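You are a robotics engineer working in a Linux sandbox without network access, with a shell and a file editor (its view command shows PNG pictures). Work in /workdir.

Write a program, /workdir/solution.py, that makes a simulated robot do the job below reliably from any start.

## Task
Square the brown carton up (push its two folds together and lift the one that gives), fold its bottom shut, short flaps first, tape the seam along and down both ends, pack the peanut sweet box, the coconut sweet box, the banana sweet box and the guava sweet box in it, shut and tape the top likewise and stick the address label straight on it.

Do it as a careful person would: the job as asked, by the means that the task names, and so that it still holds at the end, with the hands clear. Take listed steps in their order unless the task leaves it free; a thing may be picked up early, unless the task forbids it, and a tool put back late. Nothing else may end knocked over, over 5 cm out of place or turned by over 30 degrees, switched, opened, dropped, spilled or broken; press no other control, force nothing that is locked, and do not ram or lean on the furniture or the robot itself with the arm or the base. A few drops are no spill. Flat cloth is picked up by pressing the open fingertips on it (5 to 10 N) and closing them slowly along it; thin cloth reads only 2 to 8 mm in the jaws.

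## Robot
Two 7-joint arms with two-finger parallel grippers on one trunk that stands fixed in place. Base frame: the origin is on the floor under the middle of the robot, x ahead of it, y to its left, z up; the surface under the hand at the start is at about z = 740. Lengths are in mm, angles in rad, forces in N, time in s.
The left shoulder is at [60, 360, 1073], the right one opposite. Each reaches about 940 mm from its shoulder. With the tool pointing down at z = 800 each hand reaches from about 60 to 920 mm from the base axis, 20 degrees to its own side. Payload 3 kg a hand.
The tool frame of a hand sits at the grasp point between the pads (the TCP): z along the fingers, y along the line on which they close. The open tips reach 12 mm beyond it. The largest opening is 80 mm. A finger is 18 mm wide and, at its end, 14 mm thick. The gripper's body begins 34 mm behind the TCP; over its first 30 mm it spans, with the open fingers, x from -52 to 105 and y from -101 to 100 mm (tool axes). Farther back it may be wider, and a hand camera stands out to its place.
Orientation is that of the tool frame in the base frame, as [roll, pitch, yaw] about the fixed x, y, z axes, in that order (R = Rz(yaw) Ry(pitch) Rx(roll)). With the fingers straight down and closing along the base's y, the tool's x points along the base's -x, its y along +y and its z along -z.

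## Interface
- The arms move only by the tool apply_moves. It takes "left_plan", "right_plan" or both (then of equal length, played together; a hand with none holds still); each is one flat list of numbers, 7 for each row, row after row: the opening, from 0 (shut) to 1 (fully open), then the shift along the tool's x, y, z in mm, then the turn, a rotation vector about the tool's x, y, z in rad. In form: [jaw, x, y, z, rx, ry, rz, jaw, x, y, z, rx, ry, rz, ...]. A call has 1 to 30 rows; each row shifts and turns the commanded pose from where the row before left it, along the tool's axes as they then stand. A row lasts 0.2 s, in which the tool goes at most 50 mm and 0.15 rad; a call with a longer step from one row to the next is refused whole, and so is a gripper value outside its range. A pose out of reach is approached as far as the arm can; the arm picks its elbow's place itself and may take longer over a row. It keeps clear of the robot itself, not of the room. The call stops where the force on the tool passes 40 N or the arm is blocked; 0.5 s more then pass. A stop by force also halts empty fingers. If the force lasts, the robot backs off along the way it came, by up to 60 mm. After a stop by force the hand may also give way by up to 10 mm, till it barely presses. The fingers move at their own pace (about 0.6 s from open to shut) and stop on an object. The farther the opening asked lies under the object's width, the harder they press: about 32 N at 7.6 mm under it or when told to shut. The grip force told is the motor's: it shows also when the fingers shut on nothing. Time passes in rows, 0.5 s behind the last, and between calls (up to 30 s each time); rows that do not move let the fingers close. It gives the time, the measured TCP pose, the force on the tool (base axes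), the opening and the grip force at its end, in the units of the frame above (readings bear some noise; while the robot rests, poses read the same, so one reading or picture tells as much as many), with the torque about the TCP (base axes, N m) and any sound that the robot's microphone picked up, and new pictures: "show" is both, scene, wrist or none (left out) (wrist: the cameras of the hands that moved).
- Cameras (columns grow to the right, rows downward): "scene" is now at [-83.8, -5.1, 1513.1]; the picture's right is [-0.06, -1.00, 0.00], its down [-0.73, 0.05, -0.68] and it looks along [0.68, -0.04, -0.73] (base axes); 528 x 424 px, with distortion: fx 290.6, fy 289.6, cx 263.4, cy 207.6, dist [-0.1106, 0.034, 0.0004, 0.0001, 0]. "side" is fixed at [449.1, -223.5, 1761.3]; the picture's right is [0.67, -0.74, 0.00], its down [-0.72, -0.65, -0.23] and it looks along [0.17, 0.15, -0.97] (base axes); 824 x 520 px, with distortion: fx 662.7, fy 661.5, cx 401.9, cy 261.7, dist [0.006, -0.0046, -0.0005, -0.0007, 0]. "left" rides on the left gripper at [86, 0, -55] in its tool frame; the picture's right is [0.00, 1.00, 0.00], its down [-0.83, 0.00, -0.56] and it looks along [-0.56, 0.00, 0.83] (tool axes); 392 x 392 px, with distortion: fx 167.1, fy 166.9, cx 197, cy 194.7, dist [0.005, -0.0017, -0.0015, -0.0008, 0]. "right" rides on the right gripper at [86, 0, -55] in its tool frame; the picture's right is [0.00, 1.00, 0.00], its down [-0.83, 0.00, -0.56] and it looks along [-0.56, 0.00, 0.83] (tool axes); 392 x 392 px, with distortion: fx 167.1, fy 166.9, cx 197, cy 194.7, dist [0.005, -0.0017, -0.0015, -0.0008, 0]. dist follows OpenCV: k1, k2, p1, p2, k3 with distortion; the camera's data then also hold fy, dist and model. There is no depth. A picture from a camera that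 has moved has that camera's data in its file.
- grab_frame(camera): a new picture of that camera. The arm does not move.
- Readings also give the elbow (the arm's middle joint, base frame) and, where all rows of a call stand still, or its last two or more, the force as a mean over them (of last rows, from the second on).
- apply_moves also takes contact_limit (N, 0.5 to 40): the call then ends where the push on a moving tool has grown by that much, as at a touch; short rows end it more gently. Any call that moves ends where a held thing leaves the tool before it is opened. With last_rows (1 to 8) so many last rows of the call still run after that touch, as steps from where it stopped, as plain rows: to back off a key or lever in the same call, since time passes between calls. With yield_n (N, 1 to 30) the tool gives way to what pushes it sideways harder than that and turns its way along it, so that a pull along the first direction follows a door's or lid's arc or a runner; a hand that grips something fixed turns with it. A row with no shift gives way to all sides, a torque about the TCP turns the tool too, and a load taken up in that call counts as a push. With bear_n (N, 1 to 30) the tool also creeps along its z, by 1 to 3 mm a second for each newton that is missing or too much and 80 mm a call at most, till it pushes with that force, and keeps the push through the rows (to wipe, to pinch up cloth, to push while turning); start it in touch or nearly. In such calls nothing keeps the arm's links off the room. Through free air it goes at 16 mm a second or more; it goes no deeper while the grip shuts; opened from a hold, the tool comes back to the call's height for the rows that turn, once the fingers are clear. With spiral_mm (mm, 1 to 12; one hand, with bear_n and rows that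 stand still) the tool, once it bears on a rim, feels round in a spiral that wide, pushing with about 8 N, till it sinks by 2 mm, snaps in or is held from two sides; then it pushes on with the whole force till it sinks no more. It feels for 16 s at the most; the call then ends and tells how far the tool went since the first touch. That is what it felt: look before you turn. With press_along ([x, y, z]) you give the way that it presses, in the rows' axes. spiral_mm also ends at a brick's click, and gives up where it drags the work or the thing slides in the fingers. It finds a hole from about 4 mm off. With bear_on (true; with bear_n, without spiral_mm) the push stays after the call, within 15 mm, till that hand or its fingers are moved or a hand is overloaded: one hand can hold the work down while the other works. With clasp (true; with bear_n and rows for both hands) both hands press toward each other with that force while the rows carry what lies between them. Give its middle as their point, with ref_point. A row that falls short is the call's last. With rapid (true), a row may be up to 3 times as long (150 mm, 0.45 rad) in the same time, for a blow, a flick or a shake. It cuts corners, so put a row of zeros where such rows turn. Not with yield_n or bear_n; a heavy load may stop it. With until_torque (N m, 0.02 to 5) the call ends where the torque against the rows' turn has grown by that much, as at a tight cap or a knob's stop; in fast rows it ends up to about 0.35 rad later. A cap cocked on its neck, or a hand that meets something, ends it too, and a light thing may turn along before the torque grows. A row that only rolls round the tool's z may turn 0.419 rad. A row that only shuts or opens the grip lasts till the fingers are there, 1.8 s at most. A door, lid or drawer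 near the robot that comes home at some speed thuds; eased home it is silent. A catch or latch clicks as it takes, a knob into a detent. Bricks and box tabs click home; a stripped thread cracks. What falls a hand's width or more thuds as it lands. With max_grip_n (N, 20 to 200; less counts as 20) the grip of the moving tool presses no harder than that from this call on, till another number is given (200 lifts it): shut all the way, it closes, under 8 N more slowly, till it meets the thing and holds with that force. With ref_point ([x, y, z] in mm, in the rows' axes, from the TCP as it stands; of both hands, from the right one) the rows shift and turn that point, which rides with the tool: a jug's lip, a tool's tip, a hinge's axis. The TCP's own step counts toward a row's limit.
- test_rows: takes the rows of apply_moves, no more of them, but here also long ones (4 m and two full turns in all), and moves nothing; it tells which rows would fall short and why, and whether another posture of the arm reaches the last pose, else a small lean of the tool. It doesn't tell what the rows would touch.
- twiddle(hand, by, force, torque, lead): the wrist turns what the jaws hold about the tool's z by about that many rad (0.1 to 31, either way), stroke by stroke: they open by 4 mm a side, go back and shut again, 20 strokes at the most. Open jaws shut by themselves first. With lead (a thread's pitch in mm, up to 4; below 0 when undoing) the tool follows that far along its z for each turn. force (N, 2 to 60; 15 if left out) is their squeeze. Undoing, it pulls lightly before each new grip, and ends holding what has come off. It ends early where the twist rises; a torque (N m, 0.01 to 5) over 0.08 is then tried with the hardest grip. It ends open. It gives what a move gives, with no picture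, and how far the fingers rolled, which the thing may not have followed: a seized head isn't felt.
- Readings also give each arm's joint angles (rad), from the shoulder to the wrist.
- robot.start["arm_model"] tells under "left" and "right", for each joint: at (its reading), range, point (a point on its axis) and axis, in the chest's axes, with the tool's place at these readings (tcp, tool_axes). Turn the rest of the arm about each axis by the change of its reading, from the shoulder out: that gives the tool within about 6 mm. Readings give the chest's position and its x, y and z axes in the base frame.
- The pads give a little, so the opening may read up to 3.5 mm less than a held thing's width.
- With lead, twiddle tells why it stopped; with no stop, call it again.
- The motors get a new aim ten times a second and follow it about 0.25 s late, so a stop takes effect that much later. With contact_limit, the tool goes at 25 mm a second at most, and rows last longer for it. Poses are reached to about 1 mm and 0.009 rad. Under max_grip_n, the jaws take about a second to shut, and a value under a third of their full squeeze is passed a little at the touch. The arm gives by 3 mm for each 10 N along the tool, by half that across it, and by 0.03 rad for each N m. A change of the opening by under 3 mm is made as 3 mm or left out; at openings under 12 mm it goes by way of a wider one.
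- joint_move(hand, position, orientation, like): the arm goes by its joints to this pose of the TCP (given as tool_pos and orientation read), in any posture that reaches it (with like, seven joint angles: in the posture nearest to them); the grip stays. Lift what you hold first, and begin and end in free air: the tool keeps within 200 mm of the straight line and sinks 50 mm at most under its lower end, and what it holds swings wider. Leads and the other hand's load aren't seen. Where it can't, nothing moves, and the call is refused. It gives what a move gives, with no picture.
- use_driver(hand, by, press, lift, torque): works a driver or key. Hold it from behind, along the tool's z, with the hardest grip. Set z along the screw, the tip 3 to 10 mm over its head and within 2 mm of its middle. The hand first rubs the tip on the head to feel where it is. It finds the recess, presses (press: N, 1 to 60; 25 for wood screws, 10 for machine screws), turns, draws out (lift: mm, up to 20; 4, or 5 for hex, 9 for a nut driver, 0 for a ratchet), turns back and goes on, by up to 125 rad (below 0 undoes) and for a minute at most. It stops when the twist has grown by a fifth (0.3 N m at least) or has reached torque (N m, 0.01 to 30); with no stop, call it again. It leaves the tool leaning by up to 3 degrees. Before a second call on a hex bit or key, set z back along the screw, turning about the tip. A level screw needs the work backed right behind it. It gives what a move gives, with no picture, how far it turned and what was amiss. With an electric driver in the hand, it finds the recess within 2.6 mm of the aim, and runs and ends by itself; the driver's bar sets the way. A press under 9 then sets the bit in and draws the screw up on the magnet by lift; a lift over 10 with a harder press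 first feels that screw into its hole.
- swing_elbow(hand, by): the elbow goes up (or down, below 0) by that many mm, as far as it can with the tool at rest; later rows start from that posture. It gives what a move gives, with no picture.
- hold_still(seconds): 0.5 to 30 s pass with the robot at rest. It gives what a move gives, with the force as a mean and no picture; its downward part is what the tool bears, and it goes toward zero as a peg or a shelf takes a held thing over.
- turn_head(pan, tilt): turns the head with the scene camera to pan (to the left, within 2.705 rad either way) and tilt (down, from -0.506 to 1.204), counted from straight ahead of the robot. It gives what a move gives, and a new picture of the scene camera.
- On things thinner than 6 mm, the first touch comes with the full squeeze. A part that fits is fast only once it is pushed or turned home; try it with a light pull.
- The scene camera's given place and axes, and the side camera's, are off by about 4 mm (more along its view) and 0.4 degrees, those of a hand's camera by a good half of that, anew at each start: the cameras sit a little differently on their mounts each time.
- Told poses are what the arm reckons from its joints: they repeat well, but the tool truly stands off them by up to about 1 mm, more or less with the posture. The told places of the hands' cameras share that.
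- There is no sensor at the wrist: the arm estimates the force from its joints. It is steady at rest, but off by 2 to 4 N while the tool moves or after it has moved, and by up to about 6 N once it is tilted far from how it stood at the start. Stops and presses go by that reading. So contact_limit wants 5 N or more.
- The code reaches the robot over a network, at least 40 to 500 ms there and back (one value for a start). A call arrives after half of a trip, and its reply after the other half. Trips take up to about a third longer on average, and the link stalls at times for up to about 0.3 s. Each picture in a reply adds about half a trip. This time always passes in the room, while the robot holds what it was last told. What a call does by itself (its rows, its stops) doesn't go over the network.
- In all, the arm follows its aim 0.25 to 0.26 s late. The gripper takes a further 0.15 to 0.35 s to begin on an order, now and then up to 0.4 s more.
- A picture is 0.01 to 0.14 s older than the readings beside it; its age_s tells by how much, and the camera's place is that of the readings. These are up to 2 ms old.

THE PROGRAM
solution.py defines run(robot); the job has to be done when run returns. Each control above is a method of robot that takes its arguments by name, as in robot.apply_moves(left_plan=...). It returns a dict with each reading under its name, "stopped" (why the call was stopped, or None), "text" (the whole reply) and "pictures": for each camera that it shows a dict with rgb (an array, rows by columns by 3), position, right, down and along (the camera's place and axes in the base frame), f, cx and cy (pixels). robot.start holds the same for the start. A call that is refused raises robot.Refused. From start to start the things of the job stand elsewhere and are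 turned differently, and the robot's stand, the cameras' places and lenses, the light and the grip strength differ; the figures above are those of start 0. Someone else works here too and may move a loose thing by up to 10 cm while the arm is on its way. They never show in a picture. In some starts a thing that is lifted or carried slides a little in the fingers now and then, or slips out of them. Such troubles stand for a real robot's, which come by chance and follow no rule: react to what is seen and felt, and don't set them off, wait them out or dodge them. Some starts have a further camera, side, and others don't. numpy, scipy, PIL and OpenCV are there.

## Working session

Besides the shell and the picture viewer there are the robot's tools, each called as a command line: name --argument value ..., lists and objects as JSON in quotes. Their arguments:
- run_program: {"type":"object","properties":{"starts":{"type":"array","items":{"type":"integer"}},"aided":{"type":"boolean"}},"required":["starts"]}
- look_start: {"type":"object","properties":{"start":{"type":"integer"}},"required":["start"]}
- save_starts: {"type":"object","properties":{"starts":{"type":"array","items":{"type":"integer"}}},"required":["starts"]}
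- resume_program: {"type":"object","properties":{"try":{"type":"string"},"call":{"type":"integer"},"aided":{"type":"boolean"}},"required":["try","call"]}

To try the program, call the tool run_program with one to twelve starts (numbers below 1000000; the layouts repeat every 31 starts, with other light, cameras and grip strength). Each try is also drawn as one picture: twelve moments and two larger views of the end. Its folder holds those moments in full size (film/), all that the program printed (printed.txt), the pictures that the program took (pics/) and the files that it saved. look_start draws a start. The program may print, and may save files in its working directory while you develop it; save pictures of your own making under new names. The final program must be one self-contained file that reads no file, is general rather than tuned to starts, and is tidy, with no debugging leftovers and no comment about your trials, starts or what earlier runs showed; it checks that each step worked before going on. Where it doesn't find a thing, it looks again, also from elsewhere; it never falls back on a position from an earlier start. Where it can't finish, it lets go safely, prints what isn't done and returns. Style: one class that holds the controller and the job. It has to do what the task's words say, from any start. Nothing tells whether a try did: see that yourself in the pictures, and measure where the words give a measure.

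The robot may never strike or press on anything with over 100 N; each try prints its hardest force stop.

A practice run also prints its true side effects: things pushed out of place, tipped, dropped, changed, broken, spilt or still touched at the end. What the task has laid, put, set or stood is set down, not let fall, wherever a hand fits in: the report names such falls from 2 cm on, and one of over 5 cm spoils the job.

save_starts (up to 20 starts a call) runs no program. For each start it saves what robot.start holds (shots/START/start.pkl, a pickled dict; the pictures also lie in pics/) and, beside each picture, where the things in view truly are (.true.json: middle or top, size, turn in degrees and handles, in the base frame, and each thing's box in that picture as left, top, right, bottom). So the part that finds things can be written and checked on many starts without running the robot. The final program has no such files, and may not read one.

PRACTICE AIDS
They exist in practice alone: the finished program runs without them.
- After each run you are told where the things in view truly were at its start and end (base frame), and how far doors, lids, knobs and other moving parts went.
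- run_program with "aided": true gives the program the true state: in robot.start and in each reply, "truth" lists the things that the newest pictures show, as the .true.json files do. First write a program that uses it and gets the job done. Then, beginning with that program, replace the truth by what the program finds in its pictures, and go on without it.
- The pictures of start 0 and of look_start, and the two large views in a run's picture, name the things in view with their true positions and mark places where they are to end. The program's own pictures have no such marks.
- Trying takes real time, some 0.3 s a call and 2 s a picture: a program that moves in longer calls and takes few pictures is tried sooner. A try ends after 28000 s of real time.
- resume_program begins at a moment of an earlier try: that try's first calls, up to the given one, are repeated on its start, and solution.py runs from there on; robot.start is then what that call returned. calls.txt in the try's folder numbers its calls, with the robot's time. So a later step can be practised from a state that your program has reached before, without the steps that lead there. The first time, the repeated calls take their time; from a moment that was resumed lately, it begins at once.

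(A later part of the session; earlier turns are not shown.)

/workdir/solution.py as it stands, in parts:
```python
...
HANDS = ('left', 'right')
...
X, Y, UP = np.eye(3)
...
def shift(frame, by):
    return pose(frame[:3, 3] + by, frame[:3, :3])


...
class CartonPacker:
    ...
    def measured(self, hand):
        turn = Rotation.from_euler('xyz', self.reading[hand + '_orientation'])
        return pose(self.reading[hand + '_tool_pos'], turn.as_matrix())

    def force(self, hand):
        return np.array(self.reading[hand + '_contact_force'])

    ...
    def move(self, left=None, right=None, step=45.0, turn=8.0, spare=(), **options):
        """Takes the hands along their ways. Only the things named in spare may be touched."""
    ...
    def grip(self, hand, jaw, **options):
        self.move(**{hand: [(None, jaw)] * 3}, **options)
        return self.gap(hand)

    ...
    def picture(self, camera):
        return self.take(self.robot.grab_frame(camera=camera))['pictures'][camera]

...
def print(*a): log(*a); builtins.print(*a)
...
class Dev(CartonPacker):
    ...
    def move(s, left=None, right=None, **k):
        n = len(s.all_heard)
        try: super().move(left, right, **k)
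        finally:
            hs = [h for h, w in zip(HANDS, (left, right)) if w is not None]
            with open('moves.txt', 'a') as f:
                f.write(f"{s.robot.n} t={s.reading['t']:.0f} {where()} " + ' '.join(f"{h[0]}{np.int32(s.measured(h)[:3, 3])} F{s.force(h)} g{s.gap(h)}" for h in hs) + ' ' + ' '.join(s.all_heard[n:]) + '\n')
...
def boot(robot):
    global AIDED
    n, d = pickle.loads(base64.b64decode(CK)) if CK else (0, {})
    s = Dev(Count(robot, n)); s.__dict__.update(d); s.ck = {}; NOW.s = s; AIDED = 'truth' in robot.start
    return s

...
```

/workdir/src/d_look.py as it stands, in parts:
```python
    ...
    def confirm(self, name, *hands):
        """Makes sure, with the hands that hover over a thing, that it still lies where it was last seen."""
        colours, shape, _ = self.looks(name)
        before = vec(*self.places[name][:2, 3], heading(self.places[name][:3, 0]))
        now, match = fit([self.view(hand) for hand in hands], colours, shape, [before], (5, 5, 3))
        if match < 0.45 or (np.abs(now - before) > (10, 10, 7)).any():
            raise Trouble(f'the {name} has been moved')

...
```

run_program --starts '[68,86,88,62,65,66,69,71]' --aided true

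```text
start 68: the program ran to its end; ended at 339 s after 284 calls; force stops 1, the hardest at 40 N; side effects: none; picture: runs/093_start68/film.png
truly, at the start (base frame, mm): brown carton middle [761.0, -146.0, 742.0], turned -108.0 degrees; peanut sweet box middle [636.0, 150.0, 759.0], turned 90.0 degrees; brown carton inside top [718.0, -132.0, 818.0], turned -108.0 degrees; coconut sweet box middle [626.0, 294.0, 757.0], turned 125.0 degrees; banana sweet box middle [717.0, 56.0, 755.0], turned -163.0 degrees; guava sweet box middle [863.0, 96.0, 758.0], turned 143.0 degrees; address label middle [778.0, 274.0, 815.0], turned -83.0 degrees; brown carton back bottom flap middle [630.0, -260.0, 751.0], turned to 0.0 degrees (shut 90.0, open 0.0); brown carton back wall middle [714.0, -288.0, 751.0], turned to 178.0 degrees (shut 90.0, open 0.0); label feeder middle [810.0, 278.0, 777.0], turned -83.0 degrees; brown carton back top flap middle [798.0, -316.0, 751.0], turned to 0.0 degrees (shut 90.0, open 0.0); brown carton front bottom flap middle [676.0, -118.0, 742.0], turned to 0.0 degrees (shut 90.0, open 0.0); brown carton left bottom flap middle [690.0, -91.0, 748.0], turned to 0.0 degrees (shut 90.0, open 0.0); brown carton left wall middle [770.0, -117.0, 748.0], turned to 2.0 degrees (shut 90.0, open 0.0); brown carton front top flap middle [845.0, -174.0, 742.0], turned to 0.0 degrees (shut 90.0, open 0.0); brown carton left top flap middle [851.0, -144.0, 748.0], turned to 0.0 degrees (shut 90.0, open 0.0)
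truly, at the end (base frame, mm): brown carton middle [761.0, -146.0, 742.0], turned -108.0 degrees; peanut sweet box middle [610.0, 150.0, 759.0], turned 179.0 degrees; brown carton inside top [718.0, -132.0, 818.0], turned -108.0 degrees; coconut sweet box middle [633.0, 248.0, 757.0], turned -135.0 degrees; banana sweet box middle [734.0, 100.0, 755.0], turned 44.0 degrees; guava sweet box middle [659.0, 349.0, 758.0], turned 180.0 degrees; address label middle [778.0, 274.0, 815.0], turned -83.0 degrees; brown carton right bottom flap middle [624.0, -290.0, 744.0], turned to -0.0 degrees (shut 90.0, open 0.0); brown carton back bottom flap middle [630.0, -260.0, 751.0], turned to 0.0 degrees (shut 90.0, open 0.0)
truly, parts that move: brown carton back bottom flap turns from 90 (shut) to 0 (open) degrees: 0 at the start, 0 to 0 on the way, 0 at the end; brown carton back wall turns from 90 (shut) to 0 (open) degrees: 178 at the start, 178 to 178 on the way, 178 at the end; brown carton back top flap turns from 90 (shut) to 0 (open) degrees: 0 at the start, 0 to 0 on the way, 0 at the end; brown carton front bottom flap turns from 90 (shut) to 0 (open) degrees: 0 at the start, 0 to 0 on the way, 0 at the end; brown carton left bottom flap turns from 90 (shut) to 0 (open) degrees: 0 at the start, 0 to 0 on the way, 0 at the end; brown carton left wall turns from 90 (shut) to 0 (open) degrees: 2 at the start, 2 to 2 on the way, 2 at the end; brown carton front top flap turns from 90 (shut) to 0 (open) degrees: 0 at the start, 0 to 0 on the way, 0 at the end; brown carton left top flap turns from 90 (shut) to 0 (open) degrees: 0 at the start, 0 to 0 on the way, 0 at the end
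[square_up #64 confirm:713 the coconut has been moved] [square_up #102 press:496 stopped in row 1 (left hand): the force on the tool passed its limit at 40 ] [square_up #219 confirm:713 the flat has been moved] [square_up #244 confirm:713 the flat has been moved] [square_up #268 confirm:713 the flat has been moved] FAILED square_up

start 86: the program ran to its end; ended at 226 s after 202 calls; force stops 0; side effects: none; picture: runs/093_start86/film.png
truly, at the start (base frame, mm): peanut sweet box middle [352.0, 32.0, 759.0], turned -167.0 degrees; brown carton inside top [426.0, -219.0, 818.0], turned 20.0 degrees; coconut sweet box middle [306.0, 219.0, 757.0], turned -173.0 degrees; banana sweet box middle [416.0, 143.0, 755.0], turned 15.0 degrees; guava sweet box middle [424.0, 241.0, 758.0], turned -140.0 degrees; address label middle [624.0, 111.0, 815.0], turned -83.0 degrees; brown carton left bottom flap middle [411.0, -267.0, 748.0], turned to 0.0 degrees (shut 90.0, open 0.0); brown carton front bottom flap middle [441.0, -260.0, 742.0], turned to 0.0 degrees (shut 90.0, open 0.0); brown carton left wall middle [382.0, -187.0, 748.0], turned to 2.0 degrees (shut 90.0, open 0.0); brown carton back bottom flap middle [582.0, -209.0, 751.0], turned to 0.0 degrees (shut 90.0, open 0.0); label feeder middle [657.0, 115.0, 777.0], turned -83.0 degrees; red tape gun middle [485.0, -483.0, 769.0], turned 24.0 degrees; brown carton back wall middle [551.0, -125.0, 751.0], turned to 178.0 degrees (shut 90.0, open 0.0); brown carton left top flap middle [353.0, -107.0, 748.0], turned to 0.0 degrees (shut 90.0, open 0.0); brown carton front top flap middle [380.0, -93.0, 742.0], turned to 0.0 degrees (shut 90.0, open 0.0); brown carton back top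 flap middle [521.0, -42.0, 751.0], turned to 0.0 degrees (shut 90.0, open 0.0)
truly, at the end (base frame, mm): brown carton middle [411.0, -177.0, 742.0], turned 20.0 degrees; peanut sweet box middle [343.0, 325.0, 759.0], turned -179.0 degrees; brown carton inside top [426.0, -219.0, 818.0], turned 20.0 degrees; coconut sweet box middle [306.0, 219.0, 757.0], turned -173.0 degrees; banana sweet box middle [541.0, 250.0, 755.0], turned -90.0 degrees; guava sweet box middle [424.0, 241.0, 758.0], turned -140.0 degrees; address label middle [624.0, 111.0, 815.0], turned -83.0 degrees; red tape gun middle [485.0, -483.0, 769.0], turned 24.0 degrees; brown carton left bottom flap middle [411.0, -267.0, 748.0], turned to 0.0 degrees (shut 90.0, open 0.0); brown carton front bottom flap middle [441.0, -260.0, 742.0], turned to 0.0 degrees (shut 90.0, open 0.0); brown carton left wall middle [382.0, -187.0, 748.0], turned to 2.0 degrees (shut 90.0, open 0.0); brown carton back bottom flap middle [582.0, -209.0, 751.0], turned to 0.0 degrees (shut 90.0, open 0.0); label feeder middle [657.0, 115.0, 777.0], turned -83.0 degrees
truly, parts that move: brown carton left bottom flap turns from 90 (shut) to 0 (open) degrees: 0 at the start, 0 to 0 on the way, 0 at the end; brown carton front bottom flap turns from 90 (shut) to 0 (open) degrees: 0 at the start, 0 to 0 on the way, 0 at the end; brown carton left wall turns from 90 (shut) to 0 (open) degrees: 2 at the start, 2 to 2 on the way, 2 at the end; brown carton back bottom flap turns from 90 (shut) to 0 (open) degrees: 0 at the start, 0 to 0 on the way, 0 at the end; brown carton back wall turns from 90 (shut) to 0 (open) degrees: 178 at the start, 178 to 178 on the way, 178 at the end; brown carton left top flap turns from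 90 (shut) to 0 (open) degrees: 0 at the start, 0 to 0 on the way, 0 at the end; brown carton front top flap turns from 90 (shut) to 0 (open) degrees: 0 at the start, 0 to 0 on the way, 0 at the end; brown carton back top flap turns from 90 (shut) to 0 (open) degrees: 0 at the start, 0 to 0 on the way, 0 at the end
[square_up #90 confirm:713 the flat has been moved] [square_up #114 confirm:713 the flat has been moved] [square_up #138 confirm:713 the flat has been moved] [square_up #162 confirm:713 the flat has been moved] [square_up #186 confirm:713 the flat has been moved] FAILED square_up

start 88: the program ran to its end; ended at 925 s after 762 calls; force stops 3, the hardest at 63 N; side effects: none; picture: runs/093_start88/film.png
truly, at the start (base frame, mm): brown carton middle [409.0, -249.0, 742.0], turned -101.0 degrees; peanut sweet box middle [334.0, 4.0, 759.0], turned 135.0 degrees; brown carton inside top [365.0, -241.0, 818.0], turned -101.0 degrees; coconut sweet box middle [362.0, 251.0, 757.0], turned 3.0 degrees; banana sweet box middle [500.0, -29.0, 755.0], turned -153.0 degrees; guava sweet box middle [402.0, 109.0, 758.0], turned 1.0 degrees; address label middle [634.0, -29.0, 815.0], turned -72.0 degrees; brown carton back top flap middle [469.0, -413.0, 751.0], turned to 0.0 degrees (shut 90.0, open 0.0); label feeder middle [665.0, -18.0, 777.0], turned -72.0 degrees; brown carton front top flap middle [496.0, -265.0, 742.0], turned to 0.0 degrees (shut 90.0, open 0.0); brown carton left top flap middle [498.0, -235.0, 748.0], turned to 0.0 degrees (shut 90.0, open 0.0); brown carton back wall middle [381.0, -396.0, 751.0], turned to 178.0 degrees (shut 90.0, open 0.0); brown carton left wall middle [415.0, -219.0, 748.0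], turned to 2.0 degrees (shut 90.0, open 0.0); red tape gun middle [542.0, -594.0, 769.0], turned -1.0 degrees; brown carton back bottom flap middle [294.0, -380.0, 751.0], turned to 0.0 degrees (shut 90.0, open 0.0); brown carton front bottom flap middle [322.0, -233.0, 742.0], turned to 0.0 degrees (shut 90.0, open 0.0)
truly, at the end (base frame, mm): brown carton middle [494.0, -178.0, 866.0], turned 179.0 degrees; peanut sweet box middle [516.0, 152.0, 759.0], turned 135.0 degrees; brown carton inside top [493.0, -255.0, 911.0], turned 179.0 degrees; coconut sweet box middle [362.0, 251.0, 757.0], turned 3.0 degrees; banana sweet box middle [641.0, 125.0, 755.0], turned 90.0 degrees; guava sweet box middle [402.0, 109.0, 758.0], turned 1.0 degrees; address label middle [634.0, -29.0, 815.0], turned -72.0 degrees; brown carton back bottom flap middle [492.0, -294.0, 917.0], turned to 90.3 degrees (shut 90.0, open 0.0); brown carton back wall middle [491.0, -332.0, 866.0], turned to 90.2 degrees (shut 90.0, open 0.0); brown carton right bottom flap middle [424.0, -254.0, 913.0], turned to 90.0 degrees (shut 90.0, open 0.0); brown carton left bottom flap middle [561.0, -256.0, 913.0], turned to 90.0 degrees (shut 90.0, open 0.0); brown carton right wall middle [386.0, -254.0, 866.0], turned to 89.8 degrees (shut 90.0, open 0.0); brown carton front bottom flap middle [493.0, -217.0, 917.0], turned to 90.3 degrees (shut 90.0, open 0.0); brown carton back top flap middle [491.0, -331.0, 778.0], turned to 1.3 degrees (shut 90.0, open 0.0); brown carton left wall middle [599.0, -257.0, 866.0], turned to 89.8 degrees (shut 90.0, open 0.0); red tape gun middle [521.0, -600.0, 769.0], turned -20.0 degrees
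truly, parts that move: brown carton back top flap turns from 90 (shut) to 0 (open) degrees: 0 at the start, -0.1 to 1.9 on the way, 1.3 at the end; brown carton front top flap turns from 90 (shut) to 0 (open) degrees: 0 at the start, -0.7 to 1.4 on the way, 0 at the end; brown carton left top flap turns from 90 (shut) to 0 (open) degrees: 0 at the start, 0 to 0 on the way, 0 at the end; brown carton back wall turns from 90 (shut) to 0 (open) degrees: 178 at the start, 45 to 178 on the way, 90.2 at the end; brown carton left wall turns from 90 (shut) to 0 (open) degrees: 2 at the start, 2 to 135 on the way, 89.8 at the end; brown carton back bottom flap turns from 90 (shut) to 0 (open) degrees: 0 at the start, -77.6 to 90.3 on the way, 90.3 at the end; brown carton front bottom flap turns from 90 (shut) to 0 (open) degrees: 0 at the start, -75.4 to 90.3 on the way, 90.3 at the end; brown carton right top flap turns from 90 (shut) to 0 (open) degrees: -0 at the start, -0.1 to -0 on the way, -0.1 at the end
[square_up #154 confirm:713 the flat has been moved] [stand_up #258 drag:843 stopped in row 5 (right hand): the force on the tool passed its limit at 63] [tape #477 run_tape:1204 stopped in row 2 (right hand): the force on the tool passed its limit at 42] [tape #600 tape:1217 the tape does not come off the gun] [tape #648 find:705 the gun cannot be seen clearly] [tape #697 find:705 the gun cannot be seen clearly] [tape #745 find:705 the gun cannot be seen clearly] FAILED tape

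start 62: the program ran to its end; ended at 1215 s after 971 calls; force stops 1, the hardest at 40 N; side effects: peanut sweet box was let fall 2 cm into its place; picture: runs/093_start62/film.png
truly, at the start (base frame, mm): brown carton middle [637.0, -204.0, 742.0], turned -86.0 degrees; peanut sweet box middle [723.0, 244.0, 759.0], turned -174.0 degrees; brown carton inside top [592.0, -207.0, 818.0], turned -86.0 degrees; coconut sweet box middle [566.0, 120.0, 757.0], turned 22.0 degrees; banana sweet box middle [637.0, -10.0, 755.0], turned 176.0 degrees; guava sweet box middle [772.0, -51.0, 758.0], turned 178.0 degrees; address label middle [759.0, 62.0, 815.0], turned -97.0 degrees; brown carton back bottom flap middle [559.0, -360.0, 751.0], turned to 0.0 degrees (shut 90.0, open 0.0); brown carton back wall middle [647.0, -353.0, 751.0], turned to 178.0 degrees (shut 90.0, open 0.0); brown carton back top flap middle [736.0, -347.0, 751.0], turned to 0.0 degrees (shut 90.0, open 0.0); brown carton front bottom flap middle [548.0, -210.0, 742.0], turned to 0.0 degrees (shut 90.0, open 0.0); brown carton left bottom flap middle [550.0, -180.0, 748.0], turned to 0.0 degrees (shut 90.0, open 0.0); label feeder middle [792.0, 58.0, 777.0], turned -97.0 degrees; brown carton left wall middle [635.0, -174.0, 748.0], turned to 2.0 degrees (shut 90.0, open 0.0); brown carton front top flap middle [725.0, -197.0, 742.0], turned to 0.0 degrees (shut 90.0, open 0.0); brown carton left top flap middle [719.0, -168.0, 748.0], turned to 0.0 degrees (shut 90.0, open 0.0)
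truly, at the end (base frame, mm): brown carton middle [556.0, -127.0, 792.0], turned 0.0 degrees; peanut sweet box middle [617.0, -205.0, 766.0], turned 0.0 degrees; brown carton inside top [556.0, -204.0, 748.0], turned 0.0 degrees; coconut sweet box middle [508.0, -207.0, 764.0], turned -3.0 degrees; banana sweet box middle [610.0, -202.0, 800.0], turned 180.0 degrees; guava sweet box middle [505.0, -203.0, 799.0], turned -1.0 degrees; address label middle [545.0, -165.0, 845.0], turned -89.0 degrees; brown carton back top flap middle [556.0, -243.0, 843.0], turned to 90.2 degrees (shut 90.0, open 0.0); brown carton left top flap middle [487.0, -204.0, 839.0], turned to 89.9 degrees (shut 90.0, open 0.0); brown carton back wall middle [556.0, -281.0, 792.0], turned to 90.1 degrees (shut 90.0, open 0.0); brown carton left wall middle [449.0, -204.0, 792.0], turned to 89.9 degrees (shut 90.0, open 0.0); brown carton front top flap middle [556.0, -165.0, 843.0], turned to 90.3 degrees (shut 90.0, open 0.0); brown carton right top flap middle [625.0, -204.0, 839.0], turned to 89.9 degrees (shut 90.0, open 0.0); brown carton back bottom flap middle [556.0, -243.0, 742.0], turned to 90.0 degrees (shut 90.0, open 0.0); brown carton left bottom flap middle [487.0, -204.0, 745.0], turned to 89.7 degrees (shut 90.0, open 0.0); brown carton right wall middle [663.0, -204.0, 792.0], turned to 89.9 degrees (shut 90.0, open 0.0)
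truly, parts that move: brown carton back bottom flap turns from 90 (shut) to 0 (open) degrees: 0 at the start, -77.4 to 90.3 on the way, 90 at the end; brown carton back wall turns from 90 (shut) to 0 (open) degrees: 178 at the start, 45 to 178 on the way, 90.1 at the end; brown carton back top flap turns from 90 (shut) to 0 (open) degrees: 0 at the start, -76.6 to 90.2 on the way, 90.2 at the end; brown carton front bottom flap turns from 90 (shut) to 0 (open) degrees: 0 at the start, -75.8 to 90.3 on the way, 90 at the end; brown carton left bottom flap turns from 90 (shut) to 0 (open) degrees: 0 at the start, 0 to 104.1 on the way, 89.7 at the end; brown carton left wall turns from 90 (shut) to 0 (open) degrees: 2 at the start, 2 to 135 on the way, 89.9 at the end; brown carton front top flap turns from 90 (shut) to 0 (open) degrees: 0 at the start, -75 to 90.3 on the way, 90.3 at the end; brown carton left top flap turns from 90 (shut) to 0 (open) degrees: 0 at the start, 0 to 103.8 on the way, 89.9 at the end
[square_up #74 press:496 stopped in row 1 (left hand): the force on the tool passed its limit at 40 ] [square_up #153 confirm:713 the flat has been moved] [tape #339 confirm:713 the gun has been moved] [tape #370 confirm:713 the gun has been moved] [return_gun #835 confirm:713 the gun has been moved] [return_gun #866 confirm:713 the gun has been moved] DONE

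start 65: the program ran to its end; ended at 811 s after 579 calls; force stops 1, the hardest at 40 N; side effects: none; picture: runs/093_start65/film.png
truly, at the start (base frame, mm): brown carton middle [628.0, -229.0, 742.0], turned -79.0 degrees; peanut sweet box middle [624.0, -1.0, 759.0], turned -76.0 degrees; brown carton inside top [585.0, -238.0, 818.0], turned -79.0 degrees; coconut sweet box middle [586.0, 145.0, 757.0], turned 135.0 degrees; banana sweet box middle [730.0, -8.0, 755.0], turned 66.0 degrees; guava sweet box middle [714.0, 176.0, 758.0], turned 56.0 degrees; address label middle [839.0, 13.0, 815.0], turned -121.0 degrees; brown carton left bottom flap middle [539.0, -216.0, 748.0], turned to 0.0 degrees (shut 90.0, open 0.0); brown carton front bottom flap middle [541.0, -246.0, 742.0], turned to 0.0 degrees (shut 90.0, open 0.0); brown carton back bottom flap middle [570.0, -393.0, 751.0], turned to 0.0 degrees (shut 90.0, open 0.0); brown carton left wall middle [623.0, -200.0, 748.0], turned to 2.0 degrees (shut 90.0, open 0.0); brown carton back wall middle [658.0, -376.0, 751.0], turned to 178.0 degrees (shut 90.0, open 0.0); brown carton left top flap middle [706.0, -183.0, 748.0], turned to 0.0 degrees (shut 90.0, open 0.0); brown carton front top flap middle [716.0, -212.0, 742.0], turned to 0.0 degrees (shut 90.0, open 0.0); label feeder middle [868.0, -4.0, 777.0], turned -121.0 degrees; brown carton back top flap middle [745.0, -359.0, 751.0], turned to 0.0 degrees (shut 90.0, open 0.0)
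truly, at the end (base frame, mm): brown carton middle [583.0, -103.0, 866.0], turned -179.0 degrees; peanut sweet box middle [627.0, 250.0, 759.0], turned -45.0 degrees; brown carton inside top [584.0, -180.0, 911.0], turned -179.0 degrees; coconut sweet box middle [586.0, 145.0, 757.0], turned 135.0 degrees; banana sweet box middle [652.0, 51.0, 755.0], turned 45.0 degrees; guava sweet box middle [714.0, 176.0, 758.0], turned 56.0 degrees; address label middle [839.0, 13.0, 815.0], turned -121.0 degrees; brown carton back bottom flap middle [584.0, -218.0, 917.0], turned to 90.3 degrees (shut 90.0, open 0.0); brown carton back wall middle [585.0, -257.0, 866.0], turned to 90.2 degrees (shut 90.0, open 0.0); brown carton right bottom flap middle [515.0, -181.0, 913.0], turned to 90.0 degrees (shut 90.0, open 0.0); brown carton right wall middle [477.0, -181.0, 866.0], turned to 89.8 degrees (shut 90.0, open 0.0); red tape gun middle [640.0, -362.0, 769.0], turned -170.0 degrees; brown carton back top flap middle [585.0, -256.0, 778.0], turned to 1.1 degrees (shut 90.0, open 0.0); brown carton front bottom flap middle [583.0, -141.0, 917.0], turned to 90.3 degrees (shut 90.0, open 0.0); brown carton left bottom flap middle [652.0, -179.0, 913.0], turned to 90.0 degrees (shut 90.0, open 0.0); brown carton right top flap middle [477.0, -181.0, 782.0], turned to 0.0 degrees (shut 90.0, open 0.0)
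truly, parts that move: brown carton left bottom flap turns from 90 (shut) to 0 (open) degrees: 0 at the start, 0 to 103.8 on the way, 90 at the end; brown carton front bottom flap turns from 90 (shut) to 0 (open) degrees: 0 at the start, -75.7 to 90.3 on the way, 90.3 at the end; brown carton back bottom flap turns from 90 (shut) to 0 (open) degrees: 0 at the start, -77.1 to 90.4 on the way, 90.3 at the end; brown carton left wall turns from 90 (shut) to 0 (open) degrees: 2 at the start, 2 to 135 on the way, 89.8 at the end; brown carton back wall turns from 90 (shut) to 0 (open) degrees: 178 at the start, 45 to 178 on the way, 90.2 at the end; brown carton left top flap turns from 90 (shut) to 0 (open) degrees: 0 at the start, 0 to 0 on the way, 0 at the end; brown carton front top flap turns from 90 (shut) to 0 (open) degrees: 0 at the start, 0 to 1.4 on the way, 0.8 at the end; brown carton back top flap turns from 90 (shut) to 0 (open) degrees: 0 at the start, 0 to 1.8 on the way, 1.1 at the end
[square_up #76 free_sweet:1312 stopped in row 1 (left hand): the force on the tool passed its limit at 40 ] [tape #383 tape:1217 the tape does not come off the gun] [tape #479 put_gun_down:1155 stopped in row 11 (right hand): the held thing left the tool] [tape refused test_rows plan must be a list of 7 to 210 entries] [tape refused test_rows plan must be a list of 7 to 210 entries] [tape refused test_rows plan must be a list of 7 to 210 entries] FAILED tape

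start 66: the program ran to its end; ended at 1152 s after 787 calls; force stops 5, the hardest at 158 N; side effects: none; picture: runs/093_start66/film.png
truly, at the start (base frame, mm): brown carton middle [657.0, -71.0, 742.0], turned -94.0 degrees; peanut sweet box middle [536.0, 143.0, 759.0], turned 34.0 degrees; brown carton inside top [613.0, -68.0, 818.0], turned -94.0 degrees; coconut sweet box middle [554.0, 292.0, 757.0], turned -70.0 degrees; banana sweet box middle [714.0, 113.0, 755.0], turned 81.0 degrees; guava sweet box middle [832.0, 276.0, 758.0], turned -102.0 degrees; address label middle [830.0, 110.0, 815.0], turned -82.0 degrees; brown carton back bottom flap middle [559.0, -215.0, 751.0], turned to 0.0 degrees (shut 90.0, open 0.0); brown carton back wall middle [648.0, -221.0, 751.0], turned to 178.0 degrees (shut 90.0, open 0.0); brown carton front bottom flap middle [569.0, -66.0, 742.0], turned to 0.0 degrees (shut 90.0, open 0.0); brown carton back top flap middle [737.0, -226.0, 751.0], turned to 0.0 degrees (shut 90.0, open 0.0); brown carton left bottom flap middle [575.0, -36.0, 748.0], turned to 0.0 degrees (shut 90.0, open 0.0); brown carton left wall middle [659.0, -41.0, 748.0], turned to 2.0 degrees (shut 90.0, open 0.0); brown carton front top flap middle [746.0, -77.0, 742.0], turned to 0.0 degrees (shut 90.0, open 0.0); brown carton left top flap middle [744.0, -46.0, 748.0], turned to 0.0 degrees (shut 90.0, open 0.0); red tape gun middle [775.0, -458.0, 769.0], turned 26.0 degrees
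truly, at the end (base frame, mm): brown carton middle [584.0, -102.0, 792.0], turned 0.0 degrees; peanut sweet box middle [646.0, -182.0, 766.0], turned 179.0 degrees; coconut sweet box middle [535.0, -182.0, 764.0], turned -179.0 degrees; banana sweet box middle [636.0, -182.0, 800.0], turned 0.0 degrees; guava sweet box middle [538.0, -180.0, 799.0], turned -180.0 degrees; address label middle [830.0, 110.0, 815.0], turned -82.0 degrees; brown carton back top flap middle [584.0, -217.0, 843.0], turned to 90.3 degrees (shut 90.0, open 0.0); brown carton left top flap middle [515.0, -178.0, 839.0], turned to 90.0 degrees (shut 90.0, open 0.0); brown carton back wall middle [584.0, -255.0, 792.0], turned to 90.3 degrees (shut 90.0, open 0.0); brown carton left wall middle [477.0, -178.0, 792.0], turned to 89.7 degrees (shut 90.0, open 0.0); brown carton front top flap middle [583.0, -140.0, 843.0], turned to 90.3 degrees (shut 90.0, open 0.0); brown carton back bottom flap middle [584.0, -217.0, 742.0], turned to 90.0 degrees (shut 90.0, open 0.0); brown carton left bottom flap middle [515.0, -178.0, 745.0], turned to 89.7 degrees (shut 90.0, open 0.0)
truly, parts that move: brown carton back bottom flap turns from 90 (shut) to 0 (open) degrees: 0 at the start, -76.8 to 90.3 on the way, 90 at the end; brown carton back wall turns from 90 (shut) to 0 (open) degrees: 178 at the start, 45 to 178 on the way, 90.3 at the end; brown carton front bottom flap turns from 90 (shut) to 0 (open) degrees: 0 at the start, -77 to 90.3 on the way, 90 at the end; brown carton back top flap turns from 90 (shut) to 0 (open) degrees: 0 at the start, -76.5 to 90.3 on the way, 90.3 at the end; brown carton left bottom flap turns from 90 (shut) to 0 (open) degrees: 0 at the start, 0 to 104.5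 on the way, 89.7 at the end; brown carton left wall turns from 90 (shut) to 0 (open) degrees: 2 at the start, 2 to 135 on the way, 89.7 at the end; brown carton front top flap turns from 90 (shut) to 0 (open) degrees: 0 at the start, -76.5 to 90.3 on the way, 90.3 at the end; brown carton left top flap turns from 90 (shut) to 0 (open) degrees: 0 at the start, 0 to 103.4 on the way, 90 at the end
[lay_label #666 take_label:1427 stopped in row 15 (left hand): the force on the tool passed its limit at 15] [lay_label #692 take_label:1427 stopped in row 15 (left hand): the force on the tool passed its limit at 15] [lay_label #718 take_label:1427 stopped in row 15 (left hand): the force on the tool passed its limit at 13] [lay_label #744 take_label:1427 stopped in row 15 (left hand): the force on the tool passed its limit at 13] [lay_label #770 take_label:1427 stopped in row 15 (left hand): the force on the tool passed its limit at 15] FAILED lay_label

start 69: the program ran to its end; ended at 1179 s after 794 calls; force stops 0; side effects: coconut sweet box was let fall 3 cm into its place; picture: runs/093_start69/film.png
truly, at the start (base frame, mm): brown carton middle [575.0, -213.0, 742.0], turned -78.0 degrees; peanut sweet box middle [474.0, 63.0, 759.0], turned 102.0 degrees; brown carton inside top [532.0, -223.0, 818.0], turned -78.0 degrees; coconut sweet box middle [479.0, 277.0, 757.0], turned 117.0 degrees; banana sweet box middle [601.0, 61.0, 755.0], turned 102.0 degrees; guava sweet box middle [695.0, 53.0, 758.0], turned 74.0 degrees; address label middle [671.0, 215.0, 815.0], turned -90.0 degrees; brown carton back bottom flap middle [519.0, -378.0, 751.0], turned to 0.0 degrees (shut 90.0, open 0.0); brown carton front bottom flap middle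 [488.0, -232.0, 742.0], turned to 0.0 degrees (shut 90.0, open 0.0); brown carton left bottom flap middle [486.0, -201.0, 748.0], turned to 0.0 degrees (shut 90.0, open 0.0); brown carton back wall middle [606.0, -360.0, 751.0], turned to 178.0 degrees (shut 90.0, open 0.0); brown carton left wall middle [569.0, -184.0, 748.0], turned to 2.0 degrees (shut 90.0, open 0.0); brown carton back top flap middle [693.0, -342.0, 751.0], turned to 0.0 degrees (shut 90.0, open 0.0); brown carton left top flap middle [652.0, -166.0, 748.0], turned to 0.0 degrees (shut 90.0, open 0.0); brown carton front top flap middle [662.0, -195.0, 742.0], turned to 0.0 degrees (shut 90.0, open 0.0); label feeder middle [704.0, 215.0, 777.0], turned -90.0 degrees
truly, at the end (base frame, mm): brown carton middle [566.0, -114.0, 792.0], turned 0.0 degrees; peanut sweet box middle [627.0, -193.0, 766.0], turned 180.0 degrees; brown carton inside top [566.0, -190.0, 748.0], turned 0.0 degrees; banana sweet box middle [624.0, -191.0, 800.0], turned -180.0 degrees; guava sweet box middle [517.0, -192.0, 799.0], turned 1.0 degrees; address label middle [557.0, -153.0, 845.0], turned -89.0 degrees; brown carton back top flap middle [567.0, -229.0, 843.0], turned to 90.3 degrees (shut 90.0, open 0.0); brown carton left top flap middle [498.0, -191.0, 839.0], turned to 90.0 degrees (shut 90.0, open 0.0); brown carton back wall middle [567.0, -267.0, 792.0], turned to 90.2 degrees (shut 90.0, open 0.0); brown carton left wall middle [459.0, -191.0, 792.0], turned to 89.8 degrees (shut 90.0, open 0.0); brown carton front top flap middle [566.0, -152.0, 843.0], turned to 90.3 degrees (shut 90.0, open 0.0); brown carton right top flap middle [635.0, -190.0, 839.0], turned to 90.0 degrees (shut 90.0, open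 0.0); label feeder middle [704.0, 215.0, 777.0], turned -90.0 degrees; brown carton back bottom flap middle [567.0, -229.0, 742.0], turned to 90.0 degrees (shut 90.0, open 0.0); brown carton left bottom flap middle [498.0, -191.0, 745.0], turned to 89.7 degrees (shut 90.0, open 0.0); red tape gun middle [721.0, -567.0, 769.0], turned 14.0 degrees
truly, parts that move: brown carton back bottom flap turns from 90 (shut) to 0 (open) degrees: 0 at the start, -76.3 to 90.3 on the way, 90 at the end; brown carton front bottom flap turns from 90 (shut) to 0 (open) degrees: 0 at the start, -77.1 to 90.3 on the way, 90 at the end; brown carton left bottom flap turns from 90 (shut) to 0 (open) degrees: 0 at the start, 0 to 105.4 on the way, 89.7 at the end; brown carton back wall turns from 90 (shut) to 0 (open) degrees: 178 at the start, 45 to 178 on the way, 90.2 at the end; brown carton left wall turns from 90 (shut) to 0 (open) degrees: 2 at the start, 2 to 135 on the way, 89.8 at the end; brown carton back top flap turns from 90 (shut) to 0 (open) degrees: 0 at the start, -76.7 to 90.3 on the way, 90.3 at the end; brown carton left top flap turns from 90 (shut) to 0 (open) degrees: 0 at the start, 0 to 103.3 on the way, 90 at the end; brown carton front top flap turns from 90 (shut) to 0 (open) degrees: 0 at the start, -76 to 90.3 on the way, 90.3 at the end
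[tape #300 tape:1217 the tape does not come off the gun] DONE

start 71: the program ran to its end; ended at 1070 s after 796 calls; force stops 0; side effects: none; picture: runs/093_start71/film.png
truly, at the start (base frame, mm): brown carton middle [722.0, -158.0, 742.0], turned -102.0 degrees; peanut sweet box middle [641.0, 124.0, 759.0], turned -42.0 degrees; brown carton inside top [678.0, -149.0, 818.0], turned -102.0 degrees; coconut sweet box middle [639.0, 281.0, 757.0], turned -62.0 degrees; banana sweet box middle [756.0, 76.0, 755.0], turned -40.0 degrees; guava sweet box middle [764.0, 301.0, 758.0], turned 107.0 degrees; address label middle [871.0, 105.0, 815.0], turned -110.0 degrees; brown carton back bottom flap middle [604.0, -286.0, 751.0], turned to 0.0 degrees (shut 90.0, open 0.0); brown carton back wall middle [691.0, -305.0, 751.0], turned to 178.0 degrees (shut 90.0, open 0.0); brown carton front bottom flap middle [635.0, -140.0, 742.0], turned to 0.0 degrees (shut 90.0, open 0.0); brown carton left bottom flap middle [645.0, -111.0, 748.0], turned to 0.0 degrees (shut 90.0, open 0.0); brown carton left wall middle [728.0, -128.0, 748.0], turned to 2.0 degrees (shut 90.0, open 0.0); brown carton back top flap middle [778.0, -323.0, 751.0], turned to 0.0 degrees (shut 90.0, open 0.0); brown carton front top flap middle [809.0, -176.0, 742.0], turned to 0.0 degrees (shut 90.0, open 0.0); brown carton left top flap middle [811.0, -146.0, 748.0], turned to 0.0 degrees (shut 90.0, open 0.0)
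truly, at the end (base frame, mm): brown carton middle [642.0, -23.0, 792.0], turned 0.0 degrees; peanut sweet box middle [704.0, -99.0, 766.0], turned 0.0 degrees; brown carton inside top [642.0, -100.0, 748.0], turned 0.0 degrees; coconut sweet box middle [594.0, -99.0, 764.0], turned -178.0 degrees; banana sweet box middle [696.0, -98.0, 800.0], turned 0.0 degrees; guava sweet box middle [596.0, -100.0, 799.0], turned 1.0 degrees; address label middle [635.0, -61.0, 845.0], turned -90.0 degrees; brown carton back top flap middle [642.0, -138.0, 843.0], turned to 90.2 degrees (shut 90.0, open 0.0); brown carton back wall middle [642.0, -177.0, 792.0], turned to 90.2 degrees (shut 90.0, open 0.0); brown carton left top flap middle [573.0, -99.0, 839.0], turned to 89.9 degrees (shut 90.0, open 0.0)
truly, parts that move: brown carton back bottom flap turns from 90 (shut) to 0 (open) degrees: 0 at the start, -76 to 90.3 on the way, 90 at the end; brown carton back wall turns from 90 (shut) to 0 (open) degrees: 178 at the start, 45 to 178 on the way, 90.2 at the end; brown carton front bottom flap turns from 90 (shut) to 0 (open) degrees: 0 at the start, -78.1 to 90.3 on the way, 90 at the end; brown carton left bottom flap turns from 90 (shut) to 0 (open) degrees: 0 at the start, 0 to 102.2 on the way, 89.7 at the end; brown carton left wall turns from 90 (shut) to 0 (open) degrees: 2 at the start, 2 to 135 on the way, 89.8 at the end; brown carton back top flap turns from 90 (shut) to 0 (open) degrees: 0 at the start, -75.8 to 90.3 on the way, 90.2 at the end; brown carton front top flap turns from 90 (shut) to 0 (open) degrees: 0 at the start, -76.7 to 90.3 on the way, 90.3 at the end; brown carton left top flap turns from 90 (shut) to 0 (open) degrees: 0 at the start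, 0 to 102.3 on the way, 89.9 at the end
[square_up #89 confirm:713 the flat has been moved] [square_up #114 confirm:713 the flat has been moved] DONE
```

```bash
cd /workdir
grep -h "confirm" runs/093*/out.txt | grep -v TROUBLE | sed -E 's/ +#[0-9]+ confirm:[0-9]+<//' | awk '{k=$1; a[k]=a[k] " " $0} END{for(k in a){gsub(k" ","",a[k]); print k, a[k]}}' | sed -E 's/ +/ /g; s/\[ /[/g; s/(gun|card|white) //g' | cut -c1-1300
```

```text
drag:838 [10.7 2. -3.2] 0.99 [4.1 -2. 0.4] 0.99 [-0.5 -5.6 3.6] 0.99 [5.2 -9.2 1.8] 0.99 [5. -12.8 1.9] 0.99 [4.9 -12. 1.7] 0.99 [5.9 -12.1 1.3] 0.99 [2.9 -6.8 4.2] 0.99 [6.8 -10.4 1.4] 0.99 [5. -10.6 1.8] 0.99 [6.8 -5.1 -4.6] 0.99 [12.6 5.7 -9.3] 0.99 [6.2 4. -9. ] 0.99 [12.7 5.7 -8.9] 0.99 [14.5 5.8 -10. ] 0.99 [13.7 4.8 -9.4] 0.99 [6.1 -10. 0.3] 0.97 [-3.2 8.2 18.4] 0.99 [9.4 -4.1 -4.3] 0.99
take_label:1430 [0.7 1.3 -1. ] 0.52 [6.9 -3.3 -1.3] 0.55 [3.6 -1.1 -0.3] 0.56
grip_gun:1086 [-1.3 -0.3 0.2] 0.93 [-1. 1.2 0.5] 0.94 [-2.4 0.6 0.5] 0.93 [-1.8 -0.6 -0. ] 0.97 [-2.3 0. 0.3] 0.97 [-1. -0. 0.5] 0.94 [-1. -0.2 0.2] 0.93 [-1.8 0.4 0.3] 0.94 [-0.9 -0.2 -0.3] 0.97 [-1.8 -0.1 -0.1] 0.97 [-2.2 0.5 -0.2] 0.91 [-2.4 1.1 0.1] 0.92 [-1.3 0.7 0.1] 0.96 [-0.7 0.5 -0.2] 0.96 [-0.6 0.7 0.2] 0.96 [-0.7 0.4 0.1] 0.97 [-2.4 0.5 -0.1] 0.96 [-2. -0. -0.] 0.97 [-0.1 0.5 0.1] 0.96 [-1.7 1. -0.1] 0.94 [-1.4 1.6 0.3] 0.94
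grip_gun:1088 [-6.9 -5.1 -7.2] 0.92 [-8.1 -5.3 -7.8] 0.92 [-6.1 -4.8 -7. ] 0.91 [1.3 -0. 0.1] 0.98 [0.9 0.7 0.5] 0.98 [-6. -7.3 -8.6] 0.91 [-6.7 -5.1 -7.2] 0.92 [-6.8 -5.3 -7. ] 0.92 [1.8 0.9 -0.1] 0.98 [0.1 1.1 0.3] 0.98 [-1.4 1.7 0.1] 0.90 [-1.8 1.8 0.3] 0.93 [1.9 1.9 0.3] 0.98 [2.4 2. 0.1] 0.98 [1.6 1.6 0.3] 0.98 [-4.8 -3.5 -6.2] 0.92 [1.1 0.8 0. ] 0.98 [0.6 1.1 0.3] 0.98 [-1.8 -5. -6.3] 0.92 [-2.2 1.4 0. ] 0.95 [-1.3 1.9 0.2] 0.96
square_up:899 [-0. 1.5 -1.5] 0.89 [1.8 3. -1.7] 0.89 [1.3 1.8 -1.3] 0.87 [2.9 3.3 -2.1] 0.87 [-0.5 2.1 -1.4] 0.92 [1.1 2.5 -1.2] 0.89 [0.9 2.4 -1.5] 0.88awk: cmd. line:1: (FILENAME=- FNR=151) fatal: invalid regexp: unbalanced [: /[square_up /
```

```bash
cd /workdir; grep -B4 -A1 -h "^10[0-3] " runs/093_start68/moves.txt | head -12; grep -h "^10[0-2] " runs/093_start68/log.txt | cut -c1-140; echo; grep -h "^7[0-6] " runs/093_start65/moves.txt; grep -h "^7[0-6] " runs/093_start65/log.txt | cut -c1-140; grep -h "^7[0-4] " runs/093_start62/log.txt | cut -c1-140; grep -h "^ *7[2-4] " runs/093_start62/calls.txt | cut -c1-300
```

```text
90 t=104 look_at:667<find:697 l[ 716  228 1033] F[-0.7  1.3 -0.1] g80.1 
93 t=110 free_sweet:1308<take_sweet:1323 l[707 235 836] F[ 0.5 -0.6 -0.8] g16.2 
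95 t=112 free_sweet:1309<take_sweet:1323 l[707 234 791] F[ 0.6 -0.1  0.2] g16.2 
98 t=114 press:496<free_sweet:1311 l[707 234 789] F[ 1.3 -0.1  0.5] g16.2 
100 t=115 press:496<free_sweet:1311 l[707 234 787] F[1.7 0.2 0.9] g16.2 
102 t=117 press:496<free_sweet:1311 l[707 234 787] F[ 0.5 -0.3  0.2] g16.2 
104 t=119 retreat:524<persist:1501 l[707 234 787] F[ 1.  -0.2 -1.1] g32.1 
100 t=115.2 l [707.1, 234.4, 787.7] F[1.7, 0.2, 0.9] g16.2 q[0.297, 0.707, -0.101, 1.876, -0.065, 0.414, 0.611] | r [429.9, -459.6, 1059.6] 
102 t=116.8 l [707.3, 234.0, 787.5] F[0.5, -0.3, 0.2] g16.2 q[0.297, 0.709, -0.099, 1.874, -0.065, 0.415, 0.611] | r [429.7, -459.6, 1059.6]

70 t=84 press:496<free_sweet:1311 l[734 -12 785] F[-2.2 -1.   1.9] g15.8 
72 t=85 press:496<free_sweet:1311 l[734 -12 784] F[-1.8 -2.1  2.7] g15.8 
74 t=86 press:496<free_sweet:1311 l[734 -12 783] F[-3.8 -0.3  8. ] g15.8 
76 t=87 free_sweet:1312<take_sweet:1323 l[734 -12 784] F[-1.2 -1.3  1. ] g15.8 
70 t=83.5 l [734.1, -12.6, 785.1] F[-2.2, -1.0, 1.9] g15.8 q[0.382, 1.007, 0.162, 1.318, -0.211, 0.656, 0.11] | r [429.6, -460.0, 1060.3] F[
72 t=84.8 l [734.4, -12.7, 784.0] F[-1.8, -2.1, 2.7] g15.8 q[0.382, 1.011, 0.162, 1.316, -0.211, 0.654, 0.11] | r [429.6, -460.0, 1060.3] F[
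74 t=86.0 l [734.3, -12.7, 783.9] F[-3.8, -0.3, 8.0] g15.8 q[0.382, 1.011, 0.162, 1.316, -0.211, 0.656, 0.11] | r [429.5, -459.9, 1060.4] F[
76 t=87.2 l [734.3, -12.6, 784.1] F[-1.2, -1.3, 1.0] g15.8 q[0.382, 1.011, 0.162, 1.316, -0.211, 0.658, 0.11] | r [429.7, -460.0, 1060.3] F[
70 t=71.2 l [764.7, -40.9, 789.8] F[-0.5, 2.1, 1.4] g15.7 q[0.59, 1.269, -0.096, 0.777, -0.073, 1.018, 1.121] | r [430.0, -459.6, 1060.5] F[
72 t=72.2 l [765.1, -41.3, 789.2] F[-0.9, 0.7, 4.0] g15.7 q[0.59, 1.274, -0.096, 0.77, -0.073, 1.019, 1.121] | r [430.0, -459.6, 1060.5] F[-
74 t=73.2 l [764.7, -41.1, 789.4] F[0.1, 0.4, 1.3] g15.5 q[0.59, 1.272, -0.096, 0.773, -0.073, 1.019, 1.121] | r [429.9, -459.6, 1060.5] F[-
72 72.2 s apply_moves
73 72.3 s test_rows
74 73.2 s apply_moves
```

```bash
cd /workdir; cat > exp/p1.py <<'EOF'

def run(robot):
    s = boot(robot); s.target = {h: s.measured(h) for h in HANDS}; s.jaw['left'] = 0.2; s.things = {}
    top = shift(s.target['left'], 6 * UP); s.picture('scene'); s.picture('left')
    def go(goal, **k):
        try: s.move(left=goal, **k); r = ''
        except Trouble as e: r = '!' + str(e).split('limit at ')[-1][:4]
        return f"{s.measured('left')[2, 3] - top[2, 3] + 6:.1f}/{s.force('left')[2]:.0f}{r}"
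    for jaw in (0.2, 0.0, 0.4):
        for rep in range(2):
            go((top, jaw)); s.grip('left', jaw)
            print(jaw, 'steps', *[go(shift(top, -d * UP), step=2) for d in (4, 5.5, 7, 8.5, 10)])
            go(top); print(jaw, 'once', go(shift(top, -9 * UP), step=3), go(shift(top, -9 * UP + 10 * Y), step=3), go(shift(top, -9 * UP), step=3))
    go((top, 0.2))
    print('bear', go([None] * 5, bear_n=7), go([None] * 3))
EOF
./mk exp/p1.py 093_start68 trouble2 100; sed -n 1425,1428p solution.py
```

```text
try 093_start68 call 100 ['100 115.2 s apply_moves\n']
        pinch = pose(place(label, (13 - LABEL[0] / 2, 0, 2)) - 12 * orientation[:, 2], orientation)
        del self.things['label']
        self.move(left=self.way_to('left', shift(pinch, 10 * UP - 30 * ahead), 0.3, 950))
        self.confirm('label', 'left')
```

resume_program --try "093_start68" --call 100

```text
start 68: the program ran to its end; ended at 216 s after 140 calls; force stops 18, the hardest at 40 N; side effects: none; picture: runs/094_start68/film.png
truly, at the start (base frame, mm): brown carton middle [761.0, -146.0, 742.0], turned -108.0 degrees; peanut sweet box middle [636.0, 150.0, 759.0], turned 90.0 degrees; brown carton inside top [718.0, -132.0, 818.0], turned -108.0 degrees; coconut sweet box middle [626.0, 294.0, 757.0], turned 125.0 degrees; banana sweet box middle [717.0, 56.0, 755.0], turned -163.0 degrees; guava sweet box middle [863.0, 96.0, 758.0], turned 143.0 degrees; address label middle [778.0, 274.0, 815.0], turned -83.0 degrees; brown carton back bottom flap middle [630.0, -260.0, 751.0], turned to 0.0 degrees (shut 90.0, open 0.0); brown carton back wall middle [714.0, -288.0, 751.0], turned to 178.0 degrees (shut 90.0, open 0.0); label feeder middle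 [810.0, 278.0, 777.0], turned -83.0 degrees; brown carton back top flap middle [798.0, -316.0, 751.0], turned to 0.0 degrees (shut 90.0, open 0.0); brown carton front bottom flap middle [676.0, -118.0, 742.0], turned to 0.0 degrees (shut 90.0, open 0.0); brown carton left bottom flap middle [690.0, -91.0, 748.0], turned to 0.0 degrees (shut 90.0, open 0.0); brown carton left wall middle [770.0, -117.0, 748.0], turned to 2.0 degrees (shut 90.0, open 0.0); brown carton front top flap middle [845.0, -174.0, 742.0], turned to 0.0 degrees (shut 90.0, open 0.0); brown carton left top flap middle [851.0, -144.0, 748.0], turned to 0.0 degrees (shut 90.0, open 0.0)
truly, at the end (base frame, mm): brown carton middle [761.0, -146.0, 742.0], turned -108.0 degrees; peanut sweet box middle [610.0, 150.0, 759.0], turned 179.0 degrees; brown carton inside top [718.0, -132.0, 818.0], turned -108.0 degrees; coconut sweet box middle [709.0, 232.0, 757.0], turned 127.0 degrees; banana sweet box middle [717.0, 56.0, 755.0], turned -163.0 degrees; guava sweet box middle [863.0, 96.0, 758.0], turned 143.0 degrees; address label middle [778.0, 274.0, 815.0], turned -83.0 degrees; label feeder middle [810.0, 278.0, 777.0], turned -83.0 degrees; brown carton left bottom flap middle [690.0, -91.0, 748.0], turned to 0.0 degrees (shut 90.0, open 0.0); brown carton front bottom flap middle [676.0, -118.0, 742.0], turned to 0.0 degrees (shut 90.0, open 0.0); brown carton left wall middle [770.0, -117.0, 748.0], turned to 2.0 degrees (shut 90.0, open 0.0); brown carton left top flap middle [851.0, -144.0, 748.0], turned to 0.0 degrees (shut 90.0, open 0.0); brown carton back bottom flap middle [630.0, -260.0, 751.0], turned to 0.0 degrees (shut 90.0, open 0.0); brown carton front top flap middle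 [845.0, -174.0, 742.0], turned to 0.0 degrees (shut 90.0, open 0.0)
truly, parts that move: brown carton back bottom flap turns from 90 (shut) to 0 (open) degrees: 0 at the start, 0 to 0 on the way, 0 at the end; brown carton back wall turns from 90 (shut) to 0 (open) degrees: 178 at the start, 178 to 178 on the way, 178 at the end; brown carton back top flap turns from 90 (shut) to 0 (open) degrees: 0 at the start, 0 to 0 on the way, 0 at the end; brown carton front bottom flap turns from 90 (shut) to 0 (open) degrees: 0 at the start, 0 to 0 on the way, 0 at the end; brown carton left bottom flap turns from 90 (shut) to 0 (open) degrees: 0 at the start, 0 to 0 on the way, 0 at the end; brown carton left wall turns from 90 (shut) to 0 (open) degrees: 2 at the start, 2 to 2 on the way, 2 at the end; brown carton front top flap turns from 90 (shut) to 0 (open) degrees: 0 at the start, 0 to 0 on the way, 0 at the end; brown carton left top flap turns from 90 (shut) to 0 (open) degrees: 0 at the start, 0 to 0 on the way, 0 at the end
0.2 steps 2.6/0 1.0/0 0.2/-0 0.3/-1!40 N -0.2/7
0.2 once -0.4/-1!40 N 0.2/-0!40 N -0.4/5
0.2 steps 1.9/0 0.3/0 -0.3/4 -0.4/8 -0.5/10
0.2 once -0.4/-0!40 N 0.0/0!40 N -0.3/3!40 N
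0.0 steps 1.9/0 0.0/0 -0.1/0!40 N -0.6/6 -0.3/2!40 N
0.0 once -0.2/2 -0.6/4 -0.5/5
0.0 steps 2.6/-0 1.1/-1 0.0/0 0.1/-0!40 N 0.0/-1!40 N
0.0 once -0.3/6 -0.4/5 -0.2/5
0.4 steps 1.9/0 0.3/0 -0.1/3 0.0/-1!40 N 0.4/-0!40 N
0.4 once -0.1/-0!40 N -0.5/6 -0.3/7
0.4 steps 2.0/-1 0.7/-1 0.0/0!40 N 0.0/0!40 N -0.3/7
0.4 once -0.1/-1!40 N 0.0/0!40 N -0.3/7
bear -0.1/-0!40 N 0.2/-0
```

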